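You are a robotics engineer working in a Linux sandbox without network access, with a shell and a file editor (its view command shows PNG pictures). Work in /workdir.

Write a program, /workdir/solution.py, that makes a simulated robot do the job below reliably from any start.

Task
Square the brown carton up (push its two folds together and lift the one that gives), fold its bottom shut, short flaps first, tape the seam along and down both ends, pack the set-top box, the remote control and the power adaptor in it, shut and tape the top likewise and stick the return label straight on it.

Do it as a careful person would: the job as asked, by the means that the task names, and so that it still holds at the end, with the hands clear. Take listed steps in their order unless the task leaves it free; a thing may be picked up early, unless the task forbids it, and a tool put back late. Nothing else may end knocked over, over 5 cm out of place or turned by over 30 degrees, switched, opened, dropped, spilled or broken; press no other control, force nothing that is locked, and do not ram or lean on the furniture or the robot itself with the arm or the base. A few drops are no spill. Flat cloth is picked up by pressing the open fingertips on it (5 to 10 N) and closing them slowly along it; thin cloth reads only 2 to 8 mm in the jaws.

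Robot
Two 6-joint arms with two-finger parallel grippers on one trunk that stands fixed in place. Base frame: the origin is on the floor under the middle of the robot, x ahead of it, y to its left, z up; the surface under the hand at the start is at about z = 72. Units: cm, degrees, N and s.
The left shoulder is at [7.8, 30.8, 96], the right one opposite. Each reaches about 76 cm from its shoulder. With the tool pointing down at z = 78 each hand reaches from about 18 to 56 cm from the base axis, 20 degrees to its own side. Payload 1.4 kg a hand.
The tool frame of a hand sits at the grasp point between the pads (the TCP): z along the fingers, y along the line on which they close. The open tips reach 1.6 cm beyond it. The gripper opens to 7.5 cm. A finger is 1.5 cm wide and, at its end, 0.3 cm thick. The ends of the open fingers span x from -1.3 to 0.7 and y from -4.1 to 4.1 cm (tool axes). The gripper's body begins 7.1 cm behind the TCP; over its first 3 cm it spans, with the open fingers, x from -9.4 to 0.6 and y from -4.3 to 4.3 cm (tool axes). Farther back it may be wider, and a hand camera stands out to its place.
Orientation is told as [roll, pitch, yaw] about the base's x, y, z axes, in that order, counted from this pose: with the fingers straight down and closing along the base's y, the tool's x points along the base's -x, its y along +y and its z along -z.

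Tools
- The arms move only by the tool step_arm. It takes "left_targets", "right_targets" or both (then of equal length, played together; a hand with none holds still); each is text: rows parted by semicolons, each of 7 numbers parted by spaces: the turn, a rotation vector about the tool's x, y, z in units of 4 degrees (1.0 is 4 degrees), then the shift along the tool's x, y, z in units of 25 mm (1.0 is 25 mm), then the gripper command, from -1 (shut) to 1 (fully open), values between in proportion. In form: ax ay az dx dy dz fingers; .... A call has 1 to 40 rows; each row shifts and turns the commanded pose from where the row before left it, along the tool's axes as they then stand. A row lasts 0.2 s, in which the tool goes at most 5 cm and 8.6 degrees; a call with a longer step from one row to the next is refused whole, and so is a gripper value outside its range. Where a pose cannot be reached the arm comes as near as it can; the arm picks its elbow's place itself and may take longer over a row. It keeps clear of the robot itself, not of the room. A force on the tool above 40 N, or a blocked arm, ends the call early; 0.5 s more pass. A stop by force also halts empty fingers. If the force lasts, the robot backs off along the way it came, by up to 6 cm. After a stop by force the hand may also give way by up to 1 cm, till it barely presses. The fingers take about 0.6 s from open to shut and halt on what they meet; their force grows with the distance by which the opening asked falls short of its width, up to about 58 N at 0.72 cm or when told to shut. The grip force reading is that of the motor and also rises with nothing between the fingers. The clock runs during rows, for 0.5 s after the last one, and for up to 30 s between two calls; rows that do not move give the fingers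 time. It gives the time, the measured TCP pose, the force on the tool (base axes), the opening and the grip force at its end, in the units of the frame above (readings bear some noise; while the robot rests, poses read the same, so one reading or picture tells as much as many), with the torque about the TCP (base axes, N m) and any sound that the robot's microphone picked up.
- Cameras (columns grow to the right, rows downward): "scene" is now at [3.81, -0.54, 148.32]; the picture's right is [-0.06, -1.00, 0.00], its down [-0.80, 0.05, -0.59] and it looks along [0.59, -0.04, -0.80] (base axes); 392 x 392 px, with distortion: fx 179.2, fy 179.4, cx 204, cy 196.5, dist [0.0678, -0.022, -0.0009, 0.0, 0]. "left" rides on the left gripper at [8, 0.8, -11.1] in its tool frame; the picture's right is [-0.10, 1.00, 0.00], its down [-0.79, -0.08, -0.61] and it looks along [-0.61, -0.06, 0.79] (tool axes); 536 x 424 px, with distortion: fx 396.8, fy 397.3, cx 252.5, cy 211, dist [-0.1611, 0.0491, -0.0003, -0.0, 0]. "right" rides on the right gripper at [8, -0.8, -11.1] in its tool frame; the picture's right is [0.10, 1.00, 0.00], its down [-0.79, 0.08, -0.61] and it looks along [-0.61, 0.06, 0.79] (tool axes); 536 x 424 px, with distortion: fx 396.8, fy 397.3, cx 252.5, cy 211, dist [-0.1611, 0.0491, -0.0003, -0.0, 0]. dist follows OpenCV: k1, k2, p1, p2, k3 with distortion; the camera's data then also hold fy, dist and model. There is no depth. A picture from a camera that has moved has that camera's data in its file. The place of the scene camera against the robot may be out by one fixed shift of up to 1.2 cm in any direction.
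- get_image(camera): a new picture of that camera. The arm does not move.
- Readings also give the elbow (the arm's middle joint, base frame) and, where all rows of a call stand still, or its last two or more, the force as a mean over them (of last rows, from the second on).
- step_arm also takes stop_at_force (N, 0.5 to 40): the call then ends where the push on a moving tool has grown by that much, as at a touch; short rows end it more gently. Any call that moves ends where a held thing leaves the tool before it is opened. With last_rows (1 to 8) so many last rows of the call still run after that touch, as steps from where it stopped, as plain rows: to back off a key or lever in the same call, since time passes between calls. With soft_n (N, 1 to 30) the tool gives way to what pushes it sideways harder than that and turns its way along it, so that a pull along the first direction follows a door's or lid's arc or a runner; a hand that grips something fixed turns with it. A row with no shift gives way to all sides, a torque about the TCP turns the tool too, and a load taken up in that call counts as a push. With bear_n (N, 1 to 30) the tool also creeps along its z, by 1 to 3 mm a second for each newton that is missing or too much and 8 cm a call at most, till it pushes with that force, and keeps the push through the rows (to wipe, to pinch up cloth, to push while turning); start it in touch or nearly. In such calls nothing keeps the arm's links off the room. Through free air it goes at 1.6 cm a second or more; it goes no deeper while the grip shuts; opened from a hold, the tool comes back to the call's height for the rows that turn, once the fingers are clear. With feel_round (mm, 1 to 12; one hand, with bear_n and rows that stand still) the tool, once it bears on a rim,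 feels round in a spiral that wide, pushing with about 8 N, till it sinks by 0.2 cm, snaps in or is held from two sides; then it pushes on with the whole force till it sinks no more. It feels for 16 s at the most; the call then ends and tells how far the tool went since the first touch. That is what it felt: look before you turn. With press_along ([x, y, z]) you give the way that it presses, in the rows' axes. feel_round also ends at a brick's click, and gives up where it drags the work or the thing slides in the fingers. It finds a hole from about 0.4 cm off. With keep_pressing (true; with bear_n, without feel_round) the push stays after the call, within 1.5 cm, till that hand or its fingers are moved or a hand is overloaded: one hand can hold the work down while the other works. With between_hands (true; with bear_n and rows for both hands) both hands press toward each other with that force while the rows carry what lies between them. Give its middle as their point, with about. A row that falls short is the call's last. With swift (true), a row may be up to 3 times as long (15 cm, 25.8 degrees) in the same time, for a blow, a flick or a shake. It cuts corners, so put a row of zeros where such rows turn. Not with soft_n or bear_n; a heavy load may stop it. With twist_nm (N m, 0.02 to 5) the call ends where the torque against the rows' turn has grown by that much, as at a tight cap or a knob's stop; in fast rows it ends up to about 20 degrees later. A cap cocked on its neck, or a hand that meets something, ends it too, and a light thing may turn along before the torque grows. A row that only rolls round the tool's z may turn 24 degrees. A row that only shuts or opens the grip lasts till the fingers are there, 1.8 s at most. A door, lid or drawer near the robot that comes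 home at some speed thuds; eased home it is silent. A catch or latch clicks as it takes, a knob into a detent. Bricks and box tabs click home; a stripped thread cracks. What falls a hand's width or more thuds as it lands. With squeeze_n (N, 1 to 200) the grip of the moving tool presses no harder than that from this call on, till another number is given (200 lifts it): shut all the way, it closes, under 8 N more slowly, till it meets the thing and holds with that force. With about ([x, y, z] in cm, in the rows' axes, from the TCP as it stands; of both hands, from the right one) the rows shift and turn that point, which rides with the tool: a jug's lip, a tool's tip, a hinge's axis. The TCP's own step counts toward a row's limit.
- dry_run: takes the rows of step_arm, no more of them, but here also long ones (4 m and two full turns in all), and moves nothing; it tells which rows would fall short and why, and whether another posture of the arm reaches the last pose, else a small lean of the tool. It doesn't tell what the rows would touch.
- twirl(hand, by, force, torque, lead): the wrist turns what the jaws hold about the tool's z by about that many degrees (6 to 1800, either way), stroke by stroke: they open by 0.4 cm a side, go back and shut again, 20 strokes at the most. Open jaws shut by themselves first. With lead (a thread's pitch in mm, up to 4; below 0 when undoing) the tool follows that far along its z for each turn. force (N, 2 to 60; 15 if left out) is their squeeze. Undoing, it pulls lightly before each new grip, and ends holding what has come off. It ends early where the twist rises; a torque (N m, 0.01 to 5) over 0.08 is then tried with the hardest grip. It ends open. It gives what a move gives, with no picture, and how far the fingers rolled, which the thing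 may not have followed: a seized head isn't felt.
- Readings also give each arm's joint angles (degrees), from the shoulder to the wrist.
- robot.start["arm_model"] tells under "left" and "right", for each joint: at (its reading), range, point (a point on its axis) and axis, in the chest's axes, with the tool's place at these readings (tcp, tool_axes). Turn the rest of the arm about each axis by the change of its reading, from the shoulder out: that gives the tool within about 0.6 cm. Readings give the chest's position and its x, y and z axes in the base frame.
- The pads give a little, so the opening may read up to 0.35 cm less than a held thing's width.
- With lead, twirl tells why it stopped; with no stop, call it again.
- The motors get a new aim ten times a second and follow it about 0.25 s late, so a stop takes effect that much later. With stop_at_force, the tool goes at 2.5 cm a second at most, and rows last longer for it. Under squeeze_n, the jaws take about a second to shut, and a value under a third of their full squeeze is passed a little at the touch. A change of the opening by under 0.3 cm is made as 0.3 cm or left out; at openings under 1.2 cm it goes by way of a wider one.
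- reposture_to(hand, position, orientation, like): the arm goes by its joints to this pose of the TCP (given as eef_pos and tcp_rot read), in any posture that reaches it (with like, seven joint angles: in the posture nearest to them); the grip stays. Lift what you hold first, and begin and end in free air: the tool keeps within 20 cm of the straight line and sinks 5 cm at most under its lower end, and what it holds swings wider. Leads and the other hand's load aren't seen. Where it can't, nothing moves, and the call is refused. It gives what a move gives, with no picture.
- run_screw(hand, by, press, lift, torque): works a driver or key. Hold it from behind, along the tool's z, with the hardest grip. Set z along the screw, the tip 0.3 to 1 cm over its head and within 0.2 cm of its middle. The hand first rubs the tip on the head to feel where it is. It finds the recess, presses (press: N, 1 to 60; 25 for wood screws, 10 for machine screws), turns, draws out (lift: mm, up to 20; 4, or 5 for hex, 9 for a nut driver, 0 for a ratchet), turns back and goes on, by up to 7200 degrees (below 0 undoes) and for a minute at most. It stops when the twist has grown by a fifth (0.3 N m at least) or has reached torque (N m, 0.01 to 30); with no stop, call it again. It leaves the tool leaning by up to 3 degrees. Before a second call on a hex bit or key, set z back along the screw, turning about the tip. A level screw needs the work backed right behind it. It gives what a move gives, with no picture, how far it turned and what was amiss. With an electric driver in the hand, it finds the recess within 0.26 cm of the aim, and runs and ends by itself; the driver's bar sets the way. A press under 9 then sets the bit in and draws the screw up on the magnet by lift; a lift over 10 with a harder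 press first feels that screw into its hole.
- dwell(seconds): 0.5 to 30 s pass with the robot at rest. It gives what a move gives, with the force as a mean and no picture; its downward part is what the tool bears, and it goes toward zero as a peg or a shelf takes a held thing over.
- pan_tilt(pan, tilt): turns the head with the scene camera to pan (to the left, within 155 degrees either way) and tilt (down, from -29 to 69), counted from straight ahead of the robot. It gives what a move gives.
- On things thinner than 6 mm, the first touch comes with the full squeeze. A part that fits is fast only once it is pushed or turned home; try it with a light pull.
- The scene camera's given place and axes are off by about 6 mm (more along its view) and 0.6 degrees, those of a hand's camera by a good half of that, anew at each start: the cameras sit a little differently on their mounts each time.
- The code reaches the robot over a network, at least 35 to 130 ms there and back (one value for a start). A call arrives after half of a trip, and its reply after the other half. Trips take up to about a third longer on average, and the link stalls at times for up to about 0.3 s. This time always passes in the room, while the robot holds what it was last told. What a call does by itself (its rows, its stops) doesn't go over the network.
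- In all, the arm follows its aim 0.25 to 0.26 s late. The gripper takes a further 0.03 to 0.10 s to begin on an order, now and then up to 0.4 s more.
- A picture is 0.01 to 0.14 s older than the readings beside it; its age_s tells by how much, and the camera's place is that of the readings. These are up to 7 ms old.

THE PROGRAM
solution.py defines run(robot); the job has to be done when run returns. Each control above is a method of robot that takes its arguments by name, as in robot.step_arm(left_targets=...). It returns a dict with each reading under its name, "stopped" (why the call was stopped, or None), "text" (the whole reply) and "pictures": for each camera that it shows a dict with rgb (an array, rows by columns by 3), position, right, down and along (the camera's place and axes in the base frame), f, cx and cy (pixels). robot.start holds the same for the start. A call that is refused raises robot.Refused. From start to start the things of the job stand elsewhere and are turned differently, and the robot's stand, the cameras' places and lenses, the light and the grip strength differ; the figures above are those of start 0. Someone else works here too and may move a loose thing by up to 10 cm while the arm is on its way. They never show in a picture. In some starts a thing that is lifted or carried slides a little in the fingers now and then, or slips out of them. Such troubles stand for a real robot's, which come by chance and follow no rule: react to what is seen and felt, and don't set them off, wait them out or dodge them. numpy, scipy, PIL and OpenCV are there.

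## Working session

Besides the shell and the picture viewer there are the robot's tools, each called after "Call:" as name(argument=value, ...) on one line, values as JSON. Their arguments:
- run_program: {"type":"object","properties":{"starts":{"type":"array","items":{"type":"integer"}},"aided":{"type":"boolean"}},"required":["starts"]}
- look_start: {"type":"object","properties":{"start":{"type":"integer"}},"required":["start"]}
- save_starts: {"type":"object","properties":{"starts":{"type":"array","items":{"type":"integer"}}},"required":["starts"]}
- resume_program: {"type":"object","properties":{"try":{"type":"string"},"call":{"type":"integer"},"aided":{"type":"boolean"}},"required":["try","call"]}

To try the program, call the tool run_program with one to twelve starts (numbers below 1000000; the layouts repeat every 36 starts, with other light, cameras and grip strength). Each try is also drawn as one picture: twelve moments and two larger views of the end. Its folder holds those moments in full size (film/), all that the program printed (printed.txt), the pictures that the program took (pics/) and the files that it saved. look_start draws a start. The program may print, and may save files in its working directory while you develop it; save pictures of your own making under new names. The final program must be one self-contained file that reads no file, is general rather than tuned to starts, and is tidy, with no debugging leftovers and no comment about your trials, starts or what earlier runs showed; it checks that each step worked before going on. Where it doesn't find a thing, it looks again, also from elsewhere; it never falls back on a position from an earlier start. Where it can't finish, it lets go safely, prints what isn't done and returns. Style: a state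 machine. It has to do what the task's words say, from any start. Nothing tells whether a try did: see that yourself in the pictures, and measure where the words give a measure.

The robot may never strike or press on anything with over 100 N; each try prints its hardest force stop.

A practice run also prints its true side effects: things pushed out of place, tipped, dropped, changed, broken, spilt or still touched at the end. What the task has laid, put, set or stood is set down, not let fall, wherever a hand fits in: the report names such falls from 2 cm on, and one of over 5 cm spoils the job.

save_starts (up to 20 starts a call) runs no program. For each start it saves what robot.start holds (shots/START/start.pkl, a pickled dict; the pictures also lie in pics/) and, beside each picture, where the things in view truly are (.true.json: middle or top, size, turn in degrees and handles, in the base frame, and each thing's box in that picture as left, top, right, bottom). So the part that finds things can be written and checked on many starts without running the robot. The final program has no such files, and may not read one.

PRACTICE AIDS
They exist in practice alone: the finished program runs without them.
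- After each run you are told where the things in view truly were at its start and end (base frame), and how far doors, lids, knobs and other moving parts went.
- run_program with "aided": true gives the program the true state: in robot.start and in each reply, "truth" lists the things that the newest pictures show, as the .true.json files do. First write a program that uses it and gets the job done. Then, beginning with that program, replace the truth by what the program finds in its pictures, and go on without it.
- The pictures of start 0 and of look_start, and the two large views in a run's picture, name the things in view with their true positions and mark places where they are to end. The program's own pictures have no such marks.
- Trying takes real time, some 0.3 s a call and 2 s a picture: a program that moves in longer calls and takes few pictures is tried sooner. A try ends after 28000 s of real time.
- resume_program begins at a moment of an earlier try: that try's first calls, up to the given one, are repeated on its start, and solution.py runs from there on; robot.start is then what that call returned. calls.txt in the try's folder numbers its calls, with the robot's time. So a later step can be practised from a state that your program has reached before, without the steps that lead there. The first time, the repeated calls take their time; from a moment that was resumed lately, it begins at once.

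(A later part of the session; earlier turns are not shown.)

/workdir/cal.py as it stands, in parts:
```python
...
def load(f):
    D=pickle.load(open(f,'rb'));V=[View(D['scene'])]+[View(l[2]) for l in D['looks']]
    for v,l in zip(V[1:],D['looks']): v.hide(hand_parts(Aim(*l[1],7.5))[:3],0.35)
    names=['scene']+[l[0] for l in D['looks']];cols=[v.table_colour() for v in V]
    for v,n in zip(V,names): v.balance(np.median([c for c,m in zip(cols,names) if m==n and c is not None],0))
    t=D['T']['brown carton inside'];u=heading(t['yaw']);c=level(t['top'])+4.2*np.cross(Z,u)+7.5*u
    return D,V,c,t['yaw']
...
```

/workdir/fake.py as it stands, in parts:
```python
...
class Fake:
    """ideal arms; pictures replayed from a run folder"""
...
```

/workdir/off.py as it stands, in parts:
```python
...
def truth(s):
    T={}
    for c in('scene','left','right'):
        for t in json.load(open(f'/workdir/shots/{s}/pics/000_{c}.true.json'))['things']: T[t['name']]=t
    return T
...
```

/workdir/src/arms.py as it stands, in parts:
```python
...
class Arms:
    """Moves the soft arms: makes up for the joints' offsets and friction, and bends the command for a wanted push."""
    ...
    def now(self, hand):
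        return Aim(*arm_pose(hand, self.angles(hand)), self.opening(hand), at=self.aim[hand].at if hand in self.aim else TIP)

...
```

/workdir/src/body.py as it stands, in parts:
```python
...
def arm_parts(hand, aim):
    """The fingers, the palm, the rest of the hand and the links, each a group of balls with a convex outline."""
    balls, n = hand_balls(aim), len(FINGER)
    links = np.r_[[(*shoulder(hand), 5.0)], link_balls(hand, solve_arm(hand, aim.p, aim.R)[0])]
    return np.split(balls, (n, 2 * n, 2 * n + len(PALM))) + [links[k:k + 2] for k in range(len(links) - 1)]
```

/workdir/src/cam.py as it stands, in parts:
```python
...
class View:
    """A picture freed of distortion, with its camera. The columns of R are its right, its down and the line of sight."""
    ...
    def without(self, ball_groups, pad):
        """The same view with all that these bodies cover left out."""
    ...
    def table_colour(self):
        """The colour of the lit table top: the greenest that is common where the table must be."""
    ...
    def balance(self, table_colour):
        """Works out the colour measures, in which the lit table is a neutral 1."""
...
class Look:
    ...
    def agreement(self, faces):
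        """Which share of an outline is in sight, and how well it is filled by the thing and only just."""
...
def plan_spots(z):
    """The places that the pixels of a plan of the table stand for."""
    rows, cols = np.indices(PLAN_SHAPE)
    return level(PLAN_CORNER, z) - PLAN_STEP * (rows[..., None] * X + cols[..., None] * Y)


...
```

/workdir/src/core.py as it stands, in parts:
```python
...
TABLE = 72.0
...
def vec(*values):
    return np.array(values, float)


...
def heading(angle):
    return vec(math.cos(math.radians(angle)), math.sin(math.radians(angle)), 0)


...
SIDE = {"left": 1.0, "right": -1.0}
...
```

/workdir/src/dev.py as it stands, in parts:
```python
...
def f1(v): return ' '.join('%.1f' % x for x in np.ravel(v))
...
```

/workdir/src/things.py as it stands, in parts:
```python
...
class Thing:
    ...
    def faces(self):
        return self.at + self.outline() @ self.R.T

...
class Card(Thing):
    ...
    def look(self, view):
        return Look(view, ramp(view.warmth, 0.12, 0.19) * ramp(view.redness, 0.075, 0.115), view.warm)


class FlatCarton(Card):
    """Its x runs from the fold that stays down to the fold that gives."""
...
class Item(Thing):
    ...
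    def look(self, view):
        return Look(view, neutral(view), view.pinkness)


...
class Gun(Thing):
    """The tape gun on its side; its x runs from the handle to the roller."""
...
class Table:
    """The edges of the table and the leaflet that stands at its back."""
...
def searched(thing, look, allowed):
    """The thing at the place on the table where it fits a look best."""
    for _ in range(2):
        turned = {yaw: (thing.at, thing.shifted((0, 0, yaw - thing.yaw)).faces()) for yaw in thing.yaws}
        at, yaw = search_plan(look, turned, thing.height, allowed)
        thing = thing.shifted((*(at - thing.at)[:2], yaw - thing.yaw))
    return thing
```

```bash
cd /workdir; cat ex/lib.py; echo -----; cat ex/t4.py; echo ----; cat ex/d1.py
```

```text
def lw(d):
    T = d.T(); t = T['brown carton left wall']['now'] if 'brown carton left wall' in T else 180 - T['brown carton back wall']['now']
    return t, T['brown carton']['tilt'] if 'brown carton' in T else -1
def square(d):
    T = d.T('scene'); c = vec(*T['brown carton left wall']['centre']); yaw = T['brown carton inside']['yaw']; u = turn(Z, yaw) @ X
    c = c + 3.5 * u; c[2] = 72.0
    R = lambda t: turn(Z, yaw + 90) @ turn(X, t) @ DOWN
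    up = [tip_at(c - 12.6 * u + 4 * Z, R(-30), 0), tip_at(c + 28.5 * u + 4 * Z, R(-20), 0)]
    d.move([up[0].but(3 * Z), up[0]], [up[1].but(3 * Z), up[1]])
    d.move(up[0].but(-4 * Z, push=-2 * Z), up[1].but(-4 * Z, push=-1 * Z), speed=1)
    zl = d.now('left').tip[2] - 72; zr = d.now('right').tip[2] - 72
    f = lambda h: f1(np.r_[(d.now(h).tip - c) @ u, d.now(h).tip[2], to_rpy(d.now(h).R)[0], d.force(h) @ u, d.force(h)[2]])
    def aims(F, th, s=0, tl=30, lift=0, tr=-20, dn=0):
        a = math.radians(th); C = vec(11 + 15 * math.cos(a), 15 * math.sin(a)); dd = unit(C + vec(11, 0))
        return (tip_at(c + (s - 11.3) * u + (zl + lift) * Z, R(-tl), push=F * dd[0] * u + (F * dd[1] if lift else -3) * Z),
                tip_at(c + (s + C[0] + 0.5) * u + (zr + C[1] - 0.5 + lift) * Z, R(tr), push=-F * (dd[0] * u + dd[1] * Z) - dn * Z))
    def go(*a, **k):
        d.move(*aims(*a, **k), speed=1.0, hold=1)
        if a[1] > 10: print(a, 'L', f('left'), '| R', f('right'), lw(d))
    go(3, 2)
    for F in (14, 18, 20, 22):
        go(F, 8)
        if lw(d)[0] > 3 or d.reply['stopped']: break
    for a in ((14, 20), (12, 35, 0, 30, 0.8), (9, 50, 3, 30, 0.8), (7, 70, 7, 35, 0.8), (6, 90, 11, 45, 0.8), (6, 100, 12, 50, 0.6), (6, 112, 12, 52, 0.3)): go(*a)
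    r = aims(0, 114, 12, dn=7)[1]
    d.move(right=r, speed=1); print(f('right'), lw(d))
    d.move([d.aim['left'].but(-2 * u + 0.7 * Z, push=(0, 0, 0)), d.aim['left'].but(-9 * u + 3 * Z, push=(0, 0, 0))], speed=1.5); print(f('right'), lw(d))
    for th, tr in ((122, -15), (130, -10), (137, -8)):
        d.move(right=aims(0, th, 12, tr=tr, dn=6)[1], speed=1); print(th, f('right'), lw(d))
    d.robot.dwell(seconds=15); print(f('right'), lw(d))
    d.move(right=[aims(0, th, 12, tr=-8)[1].but(o * unit(u + Z)) for th, o in ((130, 0), (118, 0.3), (105, 1), (92, 2), (80, 3))], speed=1.5)
    state(d, 'scene')
def tipup(d, near, height, far, tall, to):
    """clamp at (near of centre, height); pivot 'far' beyond the centre"""
    T = d.T('scene'); c, u, v, w = frame(T); u = unit(u * (1, 1, 0)); v = np.cross(Z, u); B = np.column_stack([v, -u, Z])
    def hands(mid, p, half, F=0, dn=0):
        return [tip_at(mid - s * half * u, B @ turn(Y, -p) @ turn(X, -s * 40) @ DOWN, 0, push=s * F * u - dn * Z) for s in (1, -1)]
    g = vec(c[0], c[1], 72 + height) - near * v; piv = vec(c[0], c[1], 72) + far * v
    d.swing(*hands(g + 8 * Z, 40, 16)); d.move(*hands(g, 40, 13))
    d.move(*hands(g, 40, 11.2, 5), speed=0.7, hold=2); state(d)
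    for a in (15, 30, 45, 60, 70, 80, 90):
        p = piv + turn(u, -a) @ (g - piv) + to * min(1, a / 60) - 0.4 * (a > 50) * Z
        d.move(*hands(p, 40 - 40 * a / 90, 11.2, 5), speed=1.5); state(d, tag=a)
    d.move(*hands(p, 0, 11.2, 0), speed=1)
    d.move(*hands(p, 0, 14, 0), speed=1); d.show(); state(d, 'scene')
def standing(d):
    T = d.T('scene'); c, u, v, w = frame(T); u = unit(u * (1, 1, 0)); u = u if u[1] < 0 else -u; f = np.cross(Z, u)
    return c, u, f, np.column_stack([f, -u, Z])
def shortflaps(d, hold=20):
    c, u, f, B = standing(d); top = c + 4.8 * Z
    def hands(a, r=5.3, off=0.5, F=0):
        a = math.radians(a); o = []
        for s in (1, -1):
            out = -s * u; e = math.cos(a) * Z - math.sin(a) * out; n = math.cos(a) * out + math.sin(a) * Z
            o.append(tip_at(top + 11.0 * out - 1.0 * f + r * e + off * n, B @ turn(Y, -12) @ turn(X, -s * 22) @ DOWN, 0, push=-F * n))
        return o
    def tell(a):
        o = ''
        for h, s in (('left', 1), ('right', -1)):
            t = d.now(h).tip - top; x = 11 + s * (t @ u); b = math.atan2(x, t[2]); n = -math.cos(b) * s * u + math.sin(b) * Z
            o += ' r%.1f a%.0f F%.1f' % (math.hypot(x, t[2]), math.degrees(b), d.force(h) @ n)
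        state(d, tag=str(a) + o)
    d.move(*hands(0, off=3))
    for a, F in ((0, 0), (5, 2), (12, 4), (25, 5), (45, 5), (70, 5), (90, 5), (110, 5), (125, 5), (135, 5)):
        d.move(*hands(a, F=F), speed=1); tell(a)
    d.robot.dwell(seconds=hold); d.view('left'); d.view('right')
    d.move(*[[h.but(0 * Z), h.but(4 * Z), h.but(10 * Z)] for h in hands(130)], speed=1); state(d, 'scene')
def longflaps(d, hold=20):
    c, u, f, B = standing(d); top = c + 4.8 * Z
    def hands(a, r=6.0, off=0.5, F=0):
        o = []; k = min(1, a / 80); a = math.radians(a)
        for s, R in ((1, B @ turn(Y, -55 + 30 * k) @ turn(X, -20) @ DOWN), (-1, B @ turn(Y, -15) @ turn(X, 20) @ DOWN)):
            out = -s * f; e = math.cos(a) * Z - math.sin(a) * out; n = math.cos(a) * out + math.sin(a) * Z
            o.append(tip_at(top + 7.6 * out - s * 3.5 * u + r * e + (off + 0.7 * (1 - k)) * n, R, 0, push=-F * n))
        return o
    def tell(a):
        o = ''
        for h, s in (('left', 1), ('right', -1)):
            t = d.now(h).tip - top; x = 7.6 + s * (t @ f); b = math.atan2(x, t[2]); n = -math.cos(b) * s * f + math.sin(b) * Z
            o += ' r%.1f a%.0f F%.1f m%.0f' % (math.hypot(x, t[2]), math.degrees(b), d.force(h) @ n, margin(h, d.aim[h]))
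        state(d, tag=str(a) + o)
    h = hands(0, off=2)
    d.move([h[0].but(-8 * u + 4 * Z), h[0].but(-8 * u), h[0]], [h[1].but(10 * u + 4 * Z), h[1].but(10 * u), h[1]])
    for a, F in ((0, 0), (5, 3), (12, 5), (25, 6), (45, 6), (70, 6), (90, 6), (100, 7), (115, 7)):
        d.move(*hands(a, F=F), speed=1); tell(a)
    d.robot.dwell(seconds=hold); d.view('left'); d.view('right'); d.view('scene')
    d.move(*[[h.but(0 * Z), h.but(4 * Z), h.but(10 * Z)] for h in hands(90)], speed=1); state(d, 'scene')
ROLLER = vec(14.15, -5.1, 0)
GRASP = axes(-Z + math.tan(math.radians(15)) * X, X); GUN_LOAD = (5.0, GRASP.T @ vec(6.5, 1.8, 0.3))
def gun_grip(P, yaw, flip, ga=-5.0, dz=-0.3, gap=None):
    G = turn(Z, yaw)
    return Aim(vec(P[0], P[1], 74.9) + G @ vec(ga, -1.7, dz), G @ (GRASP if flip else DOWN), gap)
def gun_aim(p, t, th, push=(0, 0, 0), ga=-5.0, dz=-0.3):
    th = math.radians(th); a = -(Z * math.cos(th) + t * math.sin(th)); b = -(t * math.cos(th) - Z * math.sin(th))
    G = np.column_stack([a, b, np.cross(a, b)]); R = G @ GRASP; o = G @ (vec(ga, -1.7, dz) - ROLLER)
    return Aim(p + o, R, None, push, at=-R.T @ o)
def gunstate(d, cam=None, tag=''):
    T = d.T(cam); n = d.now('right'); a = d.aim['right']; r = n.p + n.R @ a.at; o = ''
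    if 'blue tape gun' in T:
        g = T['blue tape gun']; o = 'inhand c[%s] h[%s]' % (f1(n.R.T @ (g['centre'] - n.p)), f1(n.R.T @ (g['handles'][0] - n.p)) if 'handles' in g else '')
    print(tag, 'rol[%s] e[%s] r[%s] F[%s] o%.2f m%.0f' % (f1(r), f1(r - a.p - a.R @ a.at), f1(rotvec(n.R @ a.R.T)), f1(d.force('right')), d.opening('right'), margin('right', a)), o, [t for k, t in T.items() if 'tape' in k and 'gun' not in k])
    return T
def park(d, to=(47, -52), yaw=50):
    g = d.T('scene')['blue tape gun']
    a = gun_grip(g['centre'], g['yaw'], 0, gap=6)
    d.swing(right=a.but(10 * Z)); d.settle('right'); d.move(right=a, speed=2); d.settle('right'); d.grip('right', 0); d.load['right'] = (5.0, vec(-6.5, 1.8, 0))
    b = gun_grip(to, yaw, 0)
    d.move(right=[a.but(5 * Z, gap=0), b.but(5 * Z)], speed=2); d.move(right=b, speed=1); d.load.pop('right'); d.grip('right', 6); d.move(right=b.but(10 * Z))
def takegun(d):
    g = d.T('scene')['blue tape gun']
    a = gun_grip(g['centre'], g['yaw'], 1, gap=6); print('m', margin('right', a))
    d.swing(right=a.but(10 * Z)); d.settle('right'); d.move(right=a, speed=2); d.settle('right'); d.grip('right', 0); d.load['right'] = GUN_LOAD
    d.move(right=a.but(14 * Z, gap=0), speed=2); gunstate(d, 'scene')
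def pose(d, cam='scene'):
    c, u, v, w = frame(d.T(cam)); t = unit(u * (1, 1, 0)); t = t if t[1] > 0 else -t
    return c, t, np.cross(t, Z)
def stylus(hand, points, out, tau, least=8):
    """fingers down, leaning towards 'out' by tau and towards the shoulder as far as the reach asks"""
    back = unit((vec(6, 30 * SIDE[hand], 0) - points[0]) * (1, 1, 0)); best = None
    for rho in range(0, 70, 4):
        z = unit(-Z - math.tan(math.radians(tau)) * out - math.tan(math.radians(rho)) * back)
        R = axes(z, back); m = min(margin(hand, tip_at(p, R)) for p in points)
        if best is None or m > best[0]: best = (m, R, rho)
        if m >= least: break
    return best[1]
def carry(d, to, psi, z=86, top=94.5):
    c, t, n = pose(d); p0 = math.degrees(math.atan2(t[1], t[0])); c = vec(c[0], c[1], z); to = vec(*to, z); Rs = {}
    spots = [(c + s * (to - c), p0 + s * (psi - p0)) for s in (0, 0.25, 0.5, 0.75, 1)]
    def hand(h, R, k, half, F=0):
        c, p = spots[k]; o = SIDE[h] * turn(Z, p) @ X
        return tip_at(c + half * o, turn(Z, p - p0) @ R, 0, push=-F * o)
    for h in SIDE:
        Rs[h], sc = best_of(postures(h, c + 11 * SIDE[h] * t), lambda R: (room(h, hand(h, R, k, half).but(up * Z), [], [Block((*spots[k][0][:2], (72 + top) / 2), turn(Z, spots[k][1]), (22.2, 15.4, top - 72))]) - 0.01 * abs(R[:, 2] @ n * 30) for k, half, up in ((4, 11.6, 0), (0, 11.6, 0), (4, 15, 8), (0, 15, 8))))
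        print(h, 'room %.1f' % sc, f1(to_rpy(Rs[h])))
    both = lambda *a: [hand(h, Rs[h], *a) for h in SIDE]
    d.swing(*[h.but(10 * Z) for h in both(0, 16)]); d.move(*both(0, 14)); d.settle('left', 'right')
    d.move(*both(0, 11.3, 4), speed=0.7, hold=2); state(d)
    d.move(*map(list, zip(*[both(k, 11.3, 4) for k in (1, 2, 3, 4)])), speed=1.5, spin=4); state(d)
    d.move(*map(list, zip(both(4, 11.3), both(4, 15), [h.but(10 * Z) for h in both(4, 16)])), speed=1.5)
def flaphand(hinge, out, R, a, off=0.0, F=0, reach=1.8):
    lam = math.degrees(math.atan2(R[:, 2] @ out, -R[2, 2])); b = math.radians(max(a, lam)); a = math.radians(a)
    e = lambda a: math.cos(a) * Z - math.sin(a) * out
    m = math.cos(b) * out + math.sin(b) * Z
    thick = 0.25 + 0.8 * abs(R[:, 0] @ m) + 0.3 * abs(R[:, 1] @ m)
    return tip_at(hinge + 7.6 * e(a) - reach * e(b) + (off + thick) * m, R, 0, push=-F * m)
def longhands(c, t, a, off=0.0, F=0, rim=4.8):
    n = np.cross(t, Z); top = c + rim * Z
    RL = axes(lean(-n, 42, t, 42), t - n); RR = axes(lean(-n, 24, -t, 36), -n)
    return [flaphand(top - 7.6 * n + 0.5 * t, -n, RL, a, off, F), flaphand(top + 7.6 * n, n, RR, a, off, F)]
def lean(out, tau, back, rho):
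    return unit(-Z - math.tan(math.radians(tau)) * out - math.tan(math.radians(rho)) * back)
def longflaps(d, hold=20):
    c, t, n = pose(d); top = c + 4.8 * Z
    def tell(a):
        o = ''
        for h, out in (('left', -n), ('right', n)):
            p = d.now(h).tip - top; x = 7.6 - p @ out; b = math.atan2(x, p[2]); m = math.cos(b) * out + math.sin(b) * Z
            o += ' r%.1f a%.0f F%.1f m%.0f' % (math.hypot(x, p[2]), math.degrees(b), d.force(h) @ m, margin(h, d.aim[h]))
        state(d, tag=str(a) + o)
    h = longhands(c, t, 0, off=1.5)
    d.move([h[0].but(16 * t - 3 * n + 2 * Z), h[0].but(-3 * n + 2 * Z), h[0]], [h[1].but(-14 * t + 4 * Z), h[1].but(4 * Z), h[1]]); d.settle('left', 'right'); state(d, 'scene')
    for a, F in ((0, 0), (5, 3), (12, 5), (25, 6), (45, 6), (70, 6), (85, 7), (92, 7)):
        d.move(*longhands(c, t, a, F=F), speed=1); tell(a)
    d.view('left'); d.view('right'); d.view('scene'); d.mark('held')
    d.robot.dwell(seconds=hold); tell(100)
    d.move(*[[h.but(0 * Z), h.but(4 * Z), h.but(10 * Z)] for h in longhands(c, t, 90)], speed=1); state(d, 'scene')
def holdflaps(d, c, t, at=8.5, rim=5.0, F=15, pitch=42):
    R = axes(lean(t, pitch, t, 0), t); p = c + at * t + rim * Z
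    d.swing(left=tip_at(p + 10 * Z + 5 * t, R, 5.5)); d.move(tip_at(p + 6 * Z, R, 5.5)); d.settle('left')
    for z, f, g in ((3.5, 2, 5.5), (2, 7, 5), (0.5, 12, 4.5), (0.3, F, 4.5)):
        d.move(tip_at(p + z * Z, R, g, push=-f * Z), speed=1); pass
    state(d, tag=f1(d.now('left').tip - p))
def roll(d, way, cam=None):
    c, t, n = d.mem['pose']
    for s, z, th, F in way:
        d.move(right=gun_aim(c + s * t + z * Z, t, th, push=F[0] * t + F[1] * Z), speed=0.7)
        a = d.aim['right']; h = d.now('right'); r = h.p + h.R @ a.at - c
        state(d, tag='%s,%s: rol[%s] F[%s]' % (s, z, f1((r @ t, r @ n, r[2])), f1((d.force('right') @ t, d.force('right')[2]))))
    if cam: d.view(cam)
def things(d):
    T = d.T('scene'); d.mem.setdefault('things', {})
    for k in ('set-top box', 'remote control', 'power adaptor', 'label feeder', 'blue tape gun'):
        if k in T: d.mem['things'][k] = Block(T[k]['centre'], turn(Z, T[k]['yaw']), T[k]['size'])
    return list(d.mem['things'].values()) + [Block((50, -10, 62), np.eye(3), (200, 200, 20))]
def lead(d, spots, F=4, top=97):
    """clamp the end walls at the first spot (point, psi) and lead the carton through the others"""
    p0 = spots[0][1]; Rs = {}; B = things(d)
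    def hand(h, R, k, half, F=0):
        c, p = spots[k]; o = SIDE[h] * turn(Z, p) @ X
        return tip_at(c + half * o, turn(Z, p - p0) @ R, 0, push=-F * o)
    slab = lambda k: [Block((*spots[k][0][:2], (72 + top) / 2), turn(Z, spots[k][1]), (22.2, 40, top - 72))]
    tests = [(k, 11.6, 0) for k in range(len(spots))] + [(k, 14, u) for k in (0, -1) for u in (0, 8)]
    for h in SIDE:
        Rs[h], sc = best_of(postures(h, spots[0][0] + 11 * SIDE[h] * turn(Z, p0) @ X), lambda R: (room(h, hand(h, R, k, half).but(up * Z), B, slab(k)) for k, half, up in tests))
        print(h, 'room %.1f' % sc, f1(to_rpy(Rs[h])), end=' ')
    both = lambda *a: [hand(h, Rs[h], *a) for h in SIDE]
    d.swing(*[h.but(10 * Z) for h in both(0, 16)]); d.move(*both(0, 14)); d.settle('left', 'right')
    d.move(*both(0, 11.3, F), speed=0.7, hold=2); state(d)
    for k in range(1, len(spots)):
        d.move(*both(k, 11.3, F), speed=1.5, spin=4); state(d, tag='%d %s' % (k, ' | '.join(f1(d.now(h).tip - spots[k][0]) for h in SIDE)))
    d.move(*map(list, zip(both(-1, 11.3), both(-1, 14), [h.but(10 * Z) for h in both(-1, 16)])), speed=1.5); state(d, 'scene')
def tumble(d, near, height, far, beyond, to, psi, F=4):
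    c, t, n = pose(d); p0 = math.degrees(math.atan2(t[1], t[0])); c = vec(c[0], c[1], 72); to = vec(*to, 72)
    spots = [(c - near * n + height * Z, p0)]; t = turn(Z, psi) @ X; n = np.cross(t, Z)
    if abs(psi - p0) > 8: spots.append((c - near * n + height * Z, psi))
    edge0, edge1 = c + far * n, to - beyond * n
    for a in (20, 40, 55, 70, 80, 92):
        spots.append((edge0 + min(1, a / 40) * (edge1 - edge0) + turn(t, a) @ (height * Z - (near + far) * n) - 0.3 * (a > 50) * Z, psi))
    lead(d, spots, F)
def putgun(d, at=(49, -50), yaw=42):
    a = gun_grip(at, yaw, 1)
    d.swing(right=a.but(14 * Z)); d.settle('right'); d.move(right=a, speed=1.5); d.load.pop('right'); d.grip('right', 6); d.move(right=a.but(12 * Z))
-----
def run(robot):
    d = Dev(robot); c, t, n = d.mem['pose']
    roll(d, ((12.4, 0, 42, (-4, 0)), (12.4, 0, 37, (-4, 0)), (12.6, 0, 37, (0, 0)), (15, 0.5, 37, (0, 0)), (15, 12, 20, (0, 0)), (-5, 12, 0, (0, 0))))
    a = d.aim['left']; d.move([a.but(push=(0, 0, 0)), a.but(4 * Z + 2 * n, push=(0, 0, 0))], speed=1)
    putgun(d)
    d.swing(d.look('left', c + 32 * t + 12 * Z, c + 11 * t + 2 * Z, gap=7.5), d.look('right', c - 25 * t - 14 * n + 8 * Z, c - 11 * t + 2 * Z, gap=7.5)); d.view('left'); d.view('right'); d.mark('taped')
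    d.move(d.aim['left'].but(5 * Z), d.aim['right'].but(8 * Z))
    tumble(d, 4.5, 9, 7.6, 12.4, (46, -15), 92); d.mark('lying')
    tumble(d, 3.5, 4.2, 5.2, 7.6, (44, -15), 92); d.mark('upright')
----
def run(robot):
    robot = Spy(robot); A = Arms(robot); E = Eyes(A)
    A.travel({h: rest_aim(h) for h in SIDE}, [Block.between((0, -99, 0), (200, 99, 82))]); robot.pan_tilt(pan=-18, tilt=58)
    v = E.view('scene'); tb = Table(v); T = robot.T; B = [Block.between((0, -99, 0), (200, 99, 80)), tb.leaflet]
    flat = FlatCarton(); l = flat.look(v.without([tb.leaflet.balls(50)], 0)); flat = fitted(searched(flat, l, tb.inside(plan_spots(TABLE)) > 0), [l])
    flat = E.calibrate(flat, B); out = {'T': T, 'flat': (flat.at, flat.yaw), 'scene': E.view('scene').__dict__, 'looks': {}}
    print('L', f1(A.offset['left']), 'R', f1(A.offset['right']))
    for n, h in (('set-top box', 'left'), ('remote control', 'left'), ('power adaptor', 'left'), ('return label', 'left'), ('blue tape gun', 'right')):
        a = E.lookouts(h, vec(*T[n]['centre']), B, 1, (22, 30), (45, 85))[0]; A.travel({h: a}, B); w = E.view(h)
        out['looks'][n] = {k: x.astype(np.float16) if k == 'rgb' else x for k, x in w.__dict__.items() if k in ('at', 'R', 'focal', 'middle', 'rgb', 'open')}
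    pickle.dump(out, open('d.pkl', 'wb'))
```

```bash
cd /workdir; cat ex/t3.py; echo -----; cat ex/l1.py; echo ----; cat fake.py; cat off.py
```

```text
def run(robot):
    d = Dev(robot)
    d.move(d.aim['left'].but(12 * Y), d.aim['right'].but(-12 * Y))
    carry(d, (45, -15), 130)
    d.swing(Aim((30, 35, 97), DOWN), Aim((30, -40, 97), DOWN))
    park(d, (49, -50), 42); takegun(d)
    c, t, n = pose(d); d.mem['pose'] = (c, t, n)
    d.swing(right=gun_aim(c - 18 * t + 6 * Z, t, -10)); d.settle('right'); gunstate(d, 'scene'); d.mark('gun')
    holdflaps(d, c, t); d.view('left'); d.mark('hold')
    roll(d, ((-14, 0, -10, (0, 0)), (-12.4, 0, -10, (4, 0)), (-12.4, 4.8, -10, (4, 0)), (-12.0, 6.3, -10, (1, 0)), (-11, 6.6, -8, (0, 0)), (-10.3, 6.3, -8, (0, -2)), (-10, 6.3, -8, (0, -5)), (1, 6.3, 0, (0, -6))), 'left'); d.mark('half')
    a = d.aim['left']; d.move([a.but(push=(0, 0, 0)), a.but(3 * Z + 2 * t, push=(0, 0, 0))], speed=1)
    H = tip_at(c + 6 * t + 5.8 * n + 5.2 * Z, turn(Z, -102) @ turn(Y, -68) @ turn(Z, 65) @ DOWN, 0)
    d.move([a.but(5 * Z + 3 * t + 6 * n, gap=0, push=(0, 0, 0)), H.but(3 * Z)]); d.settle('left'); d.move(H.but(push=-10 * Z), speed=1); d.show('left'); state(d, 'scene'); d.view('left'); d.mark('side')
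    roll(d, ((7, 6.3, 10, (0, -6)), (10.8, 6.3, 22, (0, -5)), (11, 6.3, 30, (0, 0)), (12.6, 5.6, 40, (0, 0)), (12.4, 4.5, 45, (-2, 0))), 'scene')
    roll(d, ((12.4, 4.3, 45, (-4, 0)), (12.4, 0, 47, (-4, 0))), 'scene'); d.view('left'); d.show('left'); d.mark('wall')
    roll(d, ((12.4, 0, 38, (-4, 0)), (12.6, 0, 30, (-4, 0)), (13, 0, 20, (-4, 0)), (13.5, 0, 10, (-3, 0))), 'left')
    roll(d, ((15, 0, 10, (0, 0)), (15, 12, 10, (0, 0)),), 'left'); d.view('scene')
-----
def lab(d, cam=None, tag=''):
    T = d.T(cam); n = d.now('left')
    print(tag, 'tip[%s] o%.2f F[%s]' % (f1(n.tip), d.opening('left'), f1(d.force('left'))), {k: v for k, v in T.get('return label', {}).items() if k in ('centre', 'yaw', 'tilt', 'size')})
def run(robot):
    d = Dev(robot); T = d.T('scene'); L = T['return label']; c, t, n = pose(d)
    f = turn(Z, L['yaw'] + 90) @ X; end = vec(*L['centre']) - 5 * f
    z = unit(f - 0.2 * Z); R = max((axes(z, s * np.cross(Z, f)) for s in (1, -1)), key=lambda R: margin('left', tip_at(end, R)))
    a = tip_at(end + 1.7 * f, R, 3.0); print(margin('left', a), to_rpy(R))
    d.move(d.aim['left'].but(8 * Z)); d.swing(a.but(-6 * f + 6 * Z), Aim((30, -40, 97), DOWN)); d.move(a.but(-4 * f)); d.settle('left'); lab(d, 'left')
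    d.move(a, speed=1); d.settle('left'); lab(d, 'left'); d.grip('left', 0); lab(d, 'left'); d.mark('pinch')
    for s in (1, 3, 6, 9, 12):
        d.move(a.but(-s * f + 0.1 * s * Z, gap=0), speed=0.7); lab(d, 'left' if s in (3, 12) else None, s)
    d.move(a.but(-12 * f + 16 * Z, gap=0)); lab(d, 'left'); d.view('scene'); d.mark('peeled')
----
from off import *
class Fake:
    """ideal arms; pictures replayed from a run folder"""
    class Refused(Exception): pass
    def __init__(s, start, folder=None):
        s.start = pickle.load(open(f'/workdir/shots/{start}/start.pkl', 'rb')); s.r = dict(s.start); s.r['stopped'] = None; s.r['text'] = ''; s.t = 0
        s.pics = sorted(glob.glob(f'{folder}/pics/*.png'))[3:] if folder else []
        s.pose = {h: (vec(*s.r[h + '_eef_pos']), Rotation.from_euler('xyz', s.r[h + '_tcp_rot'], degrees=True).as_matrix() @ DOWN) for h in SIDE}; s.width = {h: 0 for h in SIDE}
    def step_arm(s, left_targets=None, right_targets=None, **k):
        for h, t in (('left', left_targets), ('right', right_targets)):
            if not t: continue
            p, R = s.pose[h]
            for row in t.split(';'):
                v = vec(*map(float, row.split())); p = p + R @ v[3:6] * 2.5; R = R @ from_rotvec(v[:3] * 4)
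            s.pose[h] = p, R; s.r[h + '_eef_pos'] = list(p); s.r[h + '_tcp_rot'] = list(to_rpy(R)); s.r[h + '_opening'] = max(s.width[h], (v[6] + 1) * 3.75)
        s.t += 0.5 + 0.2 * len((left_targets or right_targets).split(';')); s.r['t'] = s.t
        return dict(s.r)
    def pan_tilt(s, **k): return dict(s.r)
    def dwell(s, seconds): s.t += seconds; return dict(s.r)
    def get_image(s, camera):
        f = s.pics.pop(0); assert camera in f, (camera, f)
        p = json.load(open(f[:-4] + '.json')); p['rgb'] = cv2.imread(f)[..., ::-1].copy()
        return dict(s.r, pictures={camera: p})
def drawn(v, faces, scale=1.0, pts=None, flip=False):
    im = cv2.resize(np.clip(v.rgb[..., ::-1] * 150 * (.5 + .5 * v.open[..., None]), 0, 255).astype(np.uint8), None, fx=scale, fy=scale, interpolation=cv2.INTER_CUBIC if scale > 1 else cv2.INTER_AREA)
    for q in v.project(faces): cv2.polylines(im, [np.round(((np.clip(q, -2000, 2000) + .5) * scale - .5) * 16).astype(np.int32)], True, (0, 255, 255), 1, cv2.LINE_AA, 4)
    return im[::-1, ::-1].copy() if flip else im
def sheetpng(ims, cols, out='/workdir/v/a.png'):
    H = max(i.shape[0] for i in ims); W = max(i.shape[1] for i in ims); ims = [cv2.copyMakeBorder(i, 0, H - i.shape[0], 0, W - i.shape[1], 0) for i in ims]
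    while len(ims) % cols: ims.append(ims[0] * 0)
    cv2.imwrite(out, np.vstack([np.hstack(ims[i:i + cols]) for i in range(0, len(ims), cols)]))
import pickle,json,glob,sys,os
for _f in open('/workdir/parts').read().split()+['dev']: exec(compile(open(f'/workdir/src/{_f}.py').read(),f'src/{_f}.py','exec'))
def truth(s):
    T={}
    for c in('scene','left','right'):
        for t in json.load(open(f'/workdir/shots/{s}/pics/000_{c}.true.json'))['things']: T[t['name']]=t
    return T
def loadview(f):
    p=json.load(open(f[:-4]+'.json'));p['rgb']=cv2.imread(f)[...,::-1].copy();return View(p)
```

View /workdir/start0/pics/000_scene.png

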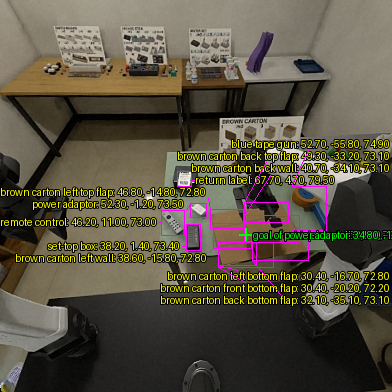

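```bash
cd /workdir; python - <<'E'
from off import *
T=truth(0)
for k,t in T.items(): print({a:b for a,b in t.items() if a!='box'})
print()
for s in range(36):
    T=truth(s)
    g=lambda n:(f1(T[n]['centre'][:2])+' %4.0f'%T[n]['yaw']) if n in T else '-'
    lw=T.get('brown carton left wall'); yaw=T['brown carton inside']['yaw'] if 'brown carton inside' in T else None
    c=vec(*lw['centre'])+10.9*heading(yaw) if lw and yaw is not None else None
    print(s,'|',f1(c[:2]) if c is not None else '-','%.0f'%yaw,'|',' | '.join(g(n) for n in('set-top box','remote control','power adaptor','return label','blue tape gun')))
E
cat lay.py | head -30; tail -30 runs/038_start14/printed.txt | cut -c1-250
```

```text
{'name': 'brown carton', 'centre': [39.0, -19.2, 72.2], 'size': [22.0, 9.6, 0.4], 'yaw': -83.0, 'tilt': 0, 'foot_top_z': [72.0, 72.3]}
{'name': 'set-top box', 'centre': [38.2, 1.4, 73.4], 'size': [11.0, 5.6, 2.8], 'yaw': -180.0, 'tilt': 0, 'foot_top_z': [72.0, 74.8]}
{'name': 'brown carton inside', 'top': [34.8, -19.7, 79.8], 'size': [20.8, 13.8], 'yaw': -83.0}
{'name': 'remote control', 'centre': [46.2, 11.0, 73.0], 'size': [13.5, 3.8, 2.0], 'yaw': 36.0, 'tilt': 0, 'foot_top_z': [72.0, 74.0]}
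{'name': 'power adaptor', 'centre': [52.3, -1.2, 73.5], 'size': [7.9, 4.2, 3.0], 'yaw': 46.0, 'tilt': 0, 'foot_top_z': [72.0, 75.0]}
{'name': 'return label', 'centre': [67.7, 4.7, 79.5], 'size': [6.0, 10.0, 0.0], 'yaw': -96.0, 'tilt': 0, 'foot_top_z': [79.4, 79.6]}
{'name': 'brown carton left bottom flap', 'centre': [30.4, -16.7, 72.8], 'handles': [[27.7, -19.4, 72.9]], 'moves': 'turns', 'axis': [0.11, -0.99, 0.03], 'pivot': [34.2, -16.3, 72.8], 'now': 0.0, 'shut_open': [90.0, 0.0]}
{'name': 'brown carton left wall', 'centre': [38.6, -15.8, 72.8], 'moves': 'turns', 'axis': [-0.99, -0.11, 0.0], 'pivot': [39.4, -23.2, 72.9], 'now': 2.0, 'shut_open': [90.0, 0.0]}
{'name': 'brown carton front bottom flap', 'centre': [30.4, -20.2, 72.2], 'handles': [[27.0, -17.0, 72.2]], 'moves': 'turns', 'axis': [-0.11, 0.99, 0.0], 'pivot': [34.2, -19.8, 72.2], 'now': 0.0, 'shut_open': [90.0, 0.0]}
{'name': 'brown carton left top flap', 'centre': [46.8, -14.8, 72.8], 'handles': [[49.7, -14.5, 72.8]], 'moves': 'turns', 'axis': [-0.11, 0.99, -0.03], 'pivot': [43.0, -15.2, 72.8], 'now': 0.0, 'shut_open': [90.0, 0.0]}
{'name': 'brown carton back bottom flap', 'centre': [32.1, -35.1, 73.1], 'handles': [[29.5, -39.0, 73.1]], 'moves': 'turns', 'axis': [0.11, -0.99, 0.0], 'pivot': [35.9, -34.7, 73.1], 'now': 0.0, 'shut_open': [90.0, 0.0]}
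{'name': 'brown carton front top flap', 'centre': [47.6, -18.3, 72.2], 'handles': [[50.5, -17.9, 72.2]], 'moves': 'turns', 'axis': [0.11, -0.99, 0.0], 'pivot': [43.8, -18.7, 72.2], 'now': 0.0, 'shut_open': [90.0, 0.0]}
{'name': 'brown carton back wall', 'centre': [40.7, -34.1, 73.1], 'moves': 'turns', 'axis': [-0.99, -0.11, 0.0], 'pivot': [41.9, -45.1, 72.9], 'now': 178.0, 'shut_open': [90.0, 0.0]}
{'name': 'brown carton back top flap', 'centre': [49.3, -33.2, 73.1], 'handles': [[52.2, -32.8, 73.1]], 'moves': 'turns', 'axis': [-0.11, 0.99, 0.0], 'pivot': [45.5, -33.6, 73.1], 'now': 0.0, 'shut_open': [90.0, 0.0]}
{'name': 'blue tape gun', 'centre': [52.7, -55.8, 74.9], 'size': [30.7, 12.5, 5.8], 'yaw': 0.0, 'tilt': 0, 'foot_top_z': [72.0, 77.8], 'handles': [[43.4, -57.5, 74.9]]}

0 | 39.9 -26.6 -83 | 38.2 1.4 -180 | 46.2 11.0   36 | 52.3 -1.2   46 | 67.7 4.7  -96 | 52.7 -55.8    0
1 | 39.3 -15.0 -109 | 28.8 12.3  -92 | 38.0 16.5  -92 | 46.8 15.2 -157 | 61.1 12.6  -91 | 47.9 -42.2   13
2 | 40.2 -20.8 -89 | 27.1 12.0   79 | 44.3 14.0   -1 | 38.8 6.1  -13 | 58.0 9.2  -99 | 44.7 -49.7    7
3 | 49.0 -16.1 -90 | 41.5 9.3   -4 | 44.9 19.2  -18 | 53.1 9.0  -86 | 63.8 12.8  -90 | -
4 | 49.0 -16.1 -90 | 35.7 9.8 -129 | 52.6 22.4   11 | 46.5 7.4  -59 | 63.8 12.8  -90 | 53.4 -46.8   10
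5 | 53.8 -28.2 -66 | 37.9 1.8 -166 | 47.2 12.9  -15 | 53.5 0.8    9 | 68.1 0.4  -61 | -
6 | 44.0 -16.1 -90 | 44.8 8.5   93 | 44.5 18.3    3 | 61.4 -0.2 -126 | 58.8 12.8  -90 | -
7 | 47.2 -16.9 -100 | 45.8 9.5  164 | 60.8 17.8   33 | 64.4 5.8  103 | 73.9 13.3  -89 | 58.7 -42.3    8
8 | 38.8 -29.1 -94 | 31.4 1.3  -86 | 48.5 10.9   14 | 45.9 -3.7 -127 | 58.6 -1.3 -113 | -
9 | 36.8 -24.1 -93 | 32.6 0.6 -174 | 51.5 3.6    1 | 56.7 -8.9 -148 | 62.5 3.6  -91 | 50.4 -52.5   23
10 | 47.5 -15.4 -96 | 36.4 12.4  -87 | 48.0 18.3   -9 | 47.3 10.8 -167 | 66.5 14.2 -108 | 51.0 -45.2   25
11 | 45.2 -13.6 -125 | 31.8 15.1 -170 | 43.1 25.5    6 | 47.0 14.0   48 | 60.5 16.4  -82 | 49.9 -39.3    4
12 | 50.7 -22.7 -94 | 43.9 4.3   -4 | 59.4 18.3 -175 | 55.0 10.1   98 | 75.0 5.4  -79 | -
13 | 34.5 -21.8 -112 | 26.5 10.0  -70 | 42.4 15.8   12 | 44.0 4.6 -119 | 53.3 4.2 -101 | -
14 | 41.2 -20.8 -88 | 30.5 11.8  117 | 44.9 20.1   17 | 47.5 6.9  150 | 62.3 10.9  -73 | 51.7 -46.1   -2
15 | 51.7 -17.8 -82 | 42.2 16.5  115 | 58.1 18.8  171 | 60.3 9.5  -86 | 71.5 13.6 -110 | -
16 | 52.1 -26.5 1 | 35.2 -2.7   25 | 35.8 10.9   17 | 53.5 -8.4 -162 | 52.4 8.6  -90 | 52.7 -53.0   19
17 | 43.9 -32.0 -75 | 36.2 -6.5   13 | 35.9 4.8   16 | 52.2 -3.4 -176 | 61.9 1.9  -93 | -
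18 | 52.5 -15.2 -112 | 38.7 11.0   14 | 42.7 21.2 -173 | 54.7 19.8  -97 | 63.6 12.9 -101 | 51.4 -48.8    6
19 | 49.0 -26.1 -90 | 41.5 -0.7   -4 | 47.4 8.5  -18 | 53.1 -1.0  -86 | 63.8 2.8  -90 | 53.4 -56.8   10
20 | 54.0 -26.1 -90 | 46.5 -0.7   -4 | 54.5 8.3    3 | 55.8 -2.2  -91 | 68.8 2.8  -90 | 58.4 -56.8   10
21 | 54.3 -28.0 -73 | 44.8 -0.1   -6 | 44.2 10.3 -160 | 57.4 0.1  -74 | 65.2 0.2  -93 | -
22 | 47.0 -34.5 -67 | 34.5 -5.8    5 | 34.2 5.1  175 | 44.1 -5.8  -91 | 59.7 -3.9 -108 | 53.0 -58.3    9
23 | 50.9 -23.9 -88 | 44.9 2.7   13 | 44.5 15.6   15 | 56.2 3.3  -94 | 71.0 5.1  -84 | 57.5 -51.6    2
24 | 49.0 -16.1 -90 | 36.3 9.4   74 | 53.2 23.3  175 | 54.4 12.1   -7 | 63.8 12.8  -90 | 53.4 -46.8   10
25 | 51.7 -17.1 -79 | 47.8 10.9  116 | 46.2 22.4 -160 | 69.9 -10.1  -78 | 59.5 13.8 -106 | -
26 | 53.1 -16.0 -82 | 64.2 9.0  162 | 57.3 21.4   16 | 50.5 11.3  -90 | 77.9 13.4 -103 | -
27 | 48.5 -18.3 -69 | 45.2 11.5   -2 | 54.1 19.7  178 | 68.7 -9.1 -105 | 67.3 15.1  -87 | -
28 | 39.5 -32.2 -77 | 34.1 3.4  -62 | 48.4 7.6  176 | 46.2 -0.8  -65 | 59.4 -6.5  -73 | 53.7 -62.5   12
29 | 50.3 -14.8 -61 | 38.8 9.3   11 | 39.4 21.5  173 | 52.4 15.6 -171 | 64.0 12.4 -111 | -
30 | 44.9 -21.6 -94 | 55.3 5.1 -124 | 52.5 18.1   -2 | 41.3 14.4  -99 | 68.3 9.4 -105 | -
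31 | 48.2 -16.7 -79 | 40.8 9.0    9 | 42.6 20.9   14 | 53.1 9.0  -86 | 64.1 15.0 -110 | 52.2 -44.9   19
32 | 39.0 -11.1 -90 | 32.7 22.2  -95 | 45.8 23.9  103 | 55.3 3.5  117 | 53.8 17.8  -90 | -
33 | 47.8 -28.5 -111 | 31.7 0.7  -75 | 45.2 8.8  -14 | 41.5 -2.4  123 | 59.1 3.1  -72 | 47.3 -57.2    5
34 | 39.0 -11.1 -90 | 32.2 12.3   -8 | 31.4 26.9    1 | 44.0 12.6  -22 | 53.8 17.8  -90 | 43.4 -41.8   10
35 | 48.4 -33.1 -99 | 45.7 -6.2  -19 | 44.7 5.2 -158 | 59.8 -0.1   91 | 68.4 -2.7 -107 | -
from off import *
ims=[]
for s in range(36):
    v=View(pickle.load(open(f'shots/{s}/start.pkl','rb'))['pictures']['scene']);T=truth(s)
    st=0.4;im=v.plane(vec(100,45,72),-Y,-X,(125,85),st)[...,::-1].copy()
    im=np.clip(im*1.4,0,255).astype(np.uint8)
    def box(c,sz,yaw,col):
        u=vec(math.cos(math.radians(yaw)),math.sin(math.radians(yaw)));w=vec(-u[1],u[0])
        P=[np.array(c[:2])+a*u*sz[0]/2+b*w*sz[1]/2 for a,b in((1,1),(1,-1),(-1,-1),(-1,1))]
        cv2.polylines(im,[np.array([[(45-p[1])/st,(100-p[0])/st] for p in P]).astype(np.int32)],True,col,1)
    t=T['brown carton inside'];y=math.radians(t['yaw']);u=vec(math.cos(y),math.sin(y));w=vec(-u[1],u[0])
    box(np.array(t['top'][:2])+4.2*w+7.5*u,(37,24.8),t['yaw'],(0,255,255))
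    for n in('set-top box','remote control','power adaptor','return label','blue tape gun'):
        if n in T: box(T[n]['centre'],T[n]['size'],T[n]['yaw'],(255,0,255))
    cv2.putText(im,str(s),(3,14),0,.5,(0,255,255),2);ims.append(im)
cv2.imwrite('v/a.png',np.vstack([np.hstack(ims[i:i+6]) for i in range(0,36,6)]))
```

```bash
cd /workdir; cat > lay2.py <<'E'
from off import *
def layout(s):
    """true things at a start"""
    T=truth(s); t=T['brown carton inside']; u=heading(t['yaw']); w=np.cross(Z,u)
    flat=FlatCarton(vec(*t['top'])+4.2*w+7.5*u,t['yaw'])
    mk=lambda C,n,d=0:C(T[n]['centre'],T[n]['yaw']+d)
    items=[mk(SetTopBox,'set-top box'),mk(Remote,'remote control'),mk(Adaptor,'power adaptor')]
    return flat,items,mk(Feeder,'return label',90),(mk(Gun,'blue tape gun') if 'blue tape gun' in T else None)
E
cat t_find.py; ls runs/040_start0 runs/040_start0/pics | head -40; ls shots/0 shots/0/pics
```

```text
from fake import *
def mk(d):
    v=object.__new__(View);v.__dict__.update(d);v.rgb=v.rgb.astype(np.float32);v.balance(np.ones(3));return v
G=[];t0=time.time();ims=[];err={}
for s in (0,3,16,20,24,32,7,27,13,25,22,14):
    f=glob.glob(f'runs/040_start{s}/d.pkl');D=pickle.load(open(f[0],'rb')) if f else None
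    if D: v=mk(D['scene']);T=D['T']
    else:
        v=loadview(sorted(glob.glob(f'runs/0[34][09]_start{s}/pics/*_scene.png'))[-1]).without(sum((arm_parts(h,rest_aim(h)) for h in SIDE),[]),.9);v.balance(v.table_colour());T=truth(s)
    tb=Table(v);allowed=tb.inside(plan_spots(TABLE))>0
    w=v.without([tb.leaflet.balls(50)],0)
    o='%2d F%.0f L%.0f R%.0f lf %.0f %.0f|'%(s,tb.front,tb.left,tb.right,tb.leaflet.centre[0]-tb.leaflet.size[0]/2-tb.front,tb.leaflet.size[1]);found=[];g=None
    for th,n in ((FlatCarton(),'brown carton inside'),(Gun(),'blue tape gun'),(Feeder(),'return label'),(SetTopBox(),'set-top box'),(Remote(),'remote control'),(Adaptor(),'power adaptor')):
        l=th.look(w);th=searched(th,l,allowed);l=th.look(w);th=fitted(th,[l]);found.append(th);ag=l.agreement(th.faces());th2=th;ag2=(0,0)
        if D and n in D['looks']:
            l2=th.look(mk(D['looks'][n]));th2=fitted(th,[l,l2]);ag2=l2.agreement(th2.faces())
            if s in (0,3,24,32): ims.append(drawn(l2.view,th2.faces(),.55,flip=True))
        if not isinstance(th,Card): w=w.without([b.balls(50) for b in th.blocks()],0.2)
        if n not in T: o+=' -';continue
        t=T[n];y=t['yaw']+90*(n=='return label');c=level(t.get('centre',t.get('top')))
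        if 'inside' in n: c=c+4.2*heading(y+90)+7.5*heading(y);g=th.at-c;gy=th.yaw-y;c0=c
        else: c=c0+g+turn(Z,gy)@(c-c0);y+=gy
        if n=='power adaptor': c=c-.85*heading(y)
        if n=='blue tape gun' and D: G.append((c,y,l,l2))
        for k,(x,a) in enumerate(((th,ag),(th2,ag2))):
            e=turn(Z,-y)@(x.at-c);dy=wrap(x.yaw-y,180)
            if k==0 or a[0]: err.setdefault((n,k),[]).append((*e[:2],dy,*a))
            if (k==0 or a[0]) and (norm(e)>1.2 or abs(dy)>5 or a[1]<.6): o+=' %s%d e[%s] %.0f ag %.2f %.2f'%(n[:6],k,f1(e[:2]),dy,*a)
    print(o)
for n,e in sorted(err.items()): print(n,np.median(e,0),np.std(e,0))
print(time.time()-t0);sheetpng(ims,5)

def gun(p):
    hub=[np.array(sheet(-(3.4+p[3]),3.4+p[3],.414*(3.4+p[3]),77.5+p[2],77.5+p[2]))@turn(Z,a).T+(3.8+p[0],1.2+p[1],0) for a in range(0,180,45)]
    return np.r_[Block((-9+p[4],-1.7+p[5],74.9),(12+p[6],3+p[7],2.3+p[8]),turn(Z,p[9])).faces(),hub]
L=[l for g in G for l in g[2:]]
x,sd,n=fit_edges(L,lambda p:[l.view.local(g[0]+gun(p)@turn(Z,g[1]).T) for g in G for l in g[2:]],[1]*9+[4],(1.5,1.2,1,.8,.6,.6),.15);print(x,sd)
sheetpng(ims[5:15]+[drawn(g[3].view,g[0]+gun(x)@turn(Z,g[1]).T,.55,flip=True) for g in G[:5]],5)
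runs/040_start0:
calls.txt
d.pkl
film
film.png
pics
printed.txt
solution.py

runs/040_start0/pics:
000_left.json
000_left.png
000_right.json
000_right.png
000_scene.json
000_scene.png
003_scene.json
003_scene.png
004_scene.json
004_scene.png
007_left.json
007_left.png
009_left.json
009_left.png
011_left.json
011_left.png
014_left.json
014_left.png
016_left.json
016_left.png
018_left.json
018_left.png
021_left.json
021_left.png
023_left.json
023_left.png
027_right.json
027_right.png
030_right.json
030_right.png
shots/0:
pics
start.pkl

shots/0/pics:
000_left.json
000_left.png
000_left.true.json
000_right.json
000_right.png
000_right.true.json
000_scene.json
000_scene.png
000_scene.true.json
```

```bash
cd /workdir; cat > lay2.py <<'E'
from fake import *
def mkview(s):
    S=pickle.load(open(f'shots/{s}/start.pkl','rb')); v=View(S['pictures']['scene']); A=Arms(Fake(s))
    for h in SIDE: v=v.without(arm_parts(h,A.now(h)),.9)
    v.balance(v.table_colour()); return v
L={}
for s in range(36):
    T=truth(s); t=T['brown carton inside']; u=heading(t['yaw']); w=np.cross(Z,u); v=mkview(s)
    try: tb=Table(v); lf=tb.leaflet.centre-tb.leaflet.size/2; d=dict(front=tb.front,left=tb.left,lx=lf[0],ly=tb.leaflet.centre[1]+tb.leaflet.size[1]/2)
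    except Exception as e: d={}; print(e)
    d['flat']=(vec(*t['top'])+4.2*w+7.5*u,t['yaw'])
    for n in('set-top box','remote control','power adaptor','return label','blue tape gun'):
        if n in T: d[n]=(vec(*T[n]['centre']),T[n]['yaw'])
    if 'blue tape gun' not in d:
        g=Gun(); l=g.look(v); al=(plan_spots(TABLE)[...,1]<d['left']-62)&(plan_spots(TABLE)[...,1]>d['left']-84)&(abs(plan_spots(TABLE)[...,0]-d['front']-24)<12); g.yaws=range(-4,26,4); g=searched(g,l,al); d['blue tape gun']=(g.at,g.yaw); d['guess']=l.agreement(g.faces())
    L[s]=d; print(s,'F%.0f L%.0f lf %.0f %.0f'%(d['front'],d['left'],d['lx'],d['ly']),'gun',f1(d['blue tape gun'][0][:2]),d['blue tape gun'][1],f1(d.get('guess',[])))
pickle.dump(L,open('layouts.pkl','wb'))
E
python lay2.py
```

```text
0 F29 L17 lf 73 -13 gun 52.7 -55.8 0.0 
1 F24 L25 lf 67 1 gun 47.9 -42.2 13.0 
2 F20 L20 lf 68 -11 gun 44.7 -49.7 7.0 
the table is not in sightTraceback (most recent call last):
  File "/workdir/lay2.py", line 15, in <module>
    g=Gun(); l=g.look(v); al=(plan_spots(TABLE)[...,1]<d['left']-62)&(plan_spots(TABLE)[...,1]>d['left']-84)&(abs(plan_spots(TABLE)[...,0]-d['front']-24)<12); g.yaws=range(-4,26,4); g=searched(g,l,al); d['blue tape gun']=(g.at,g.yaw); d['guess']=l.agreement(g.faces())
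                                                       ~^^^^^^^^
KeyError: 'left'
```

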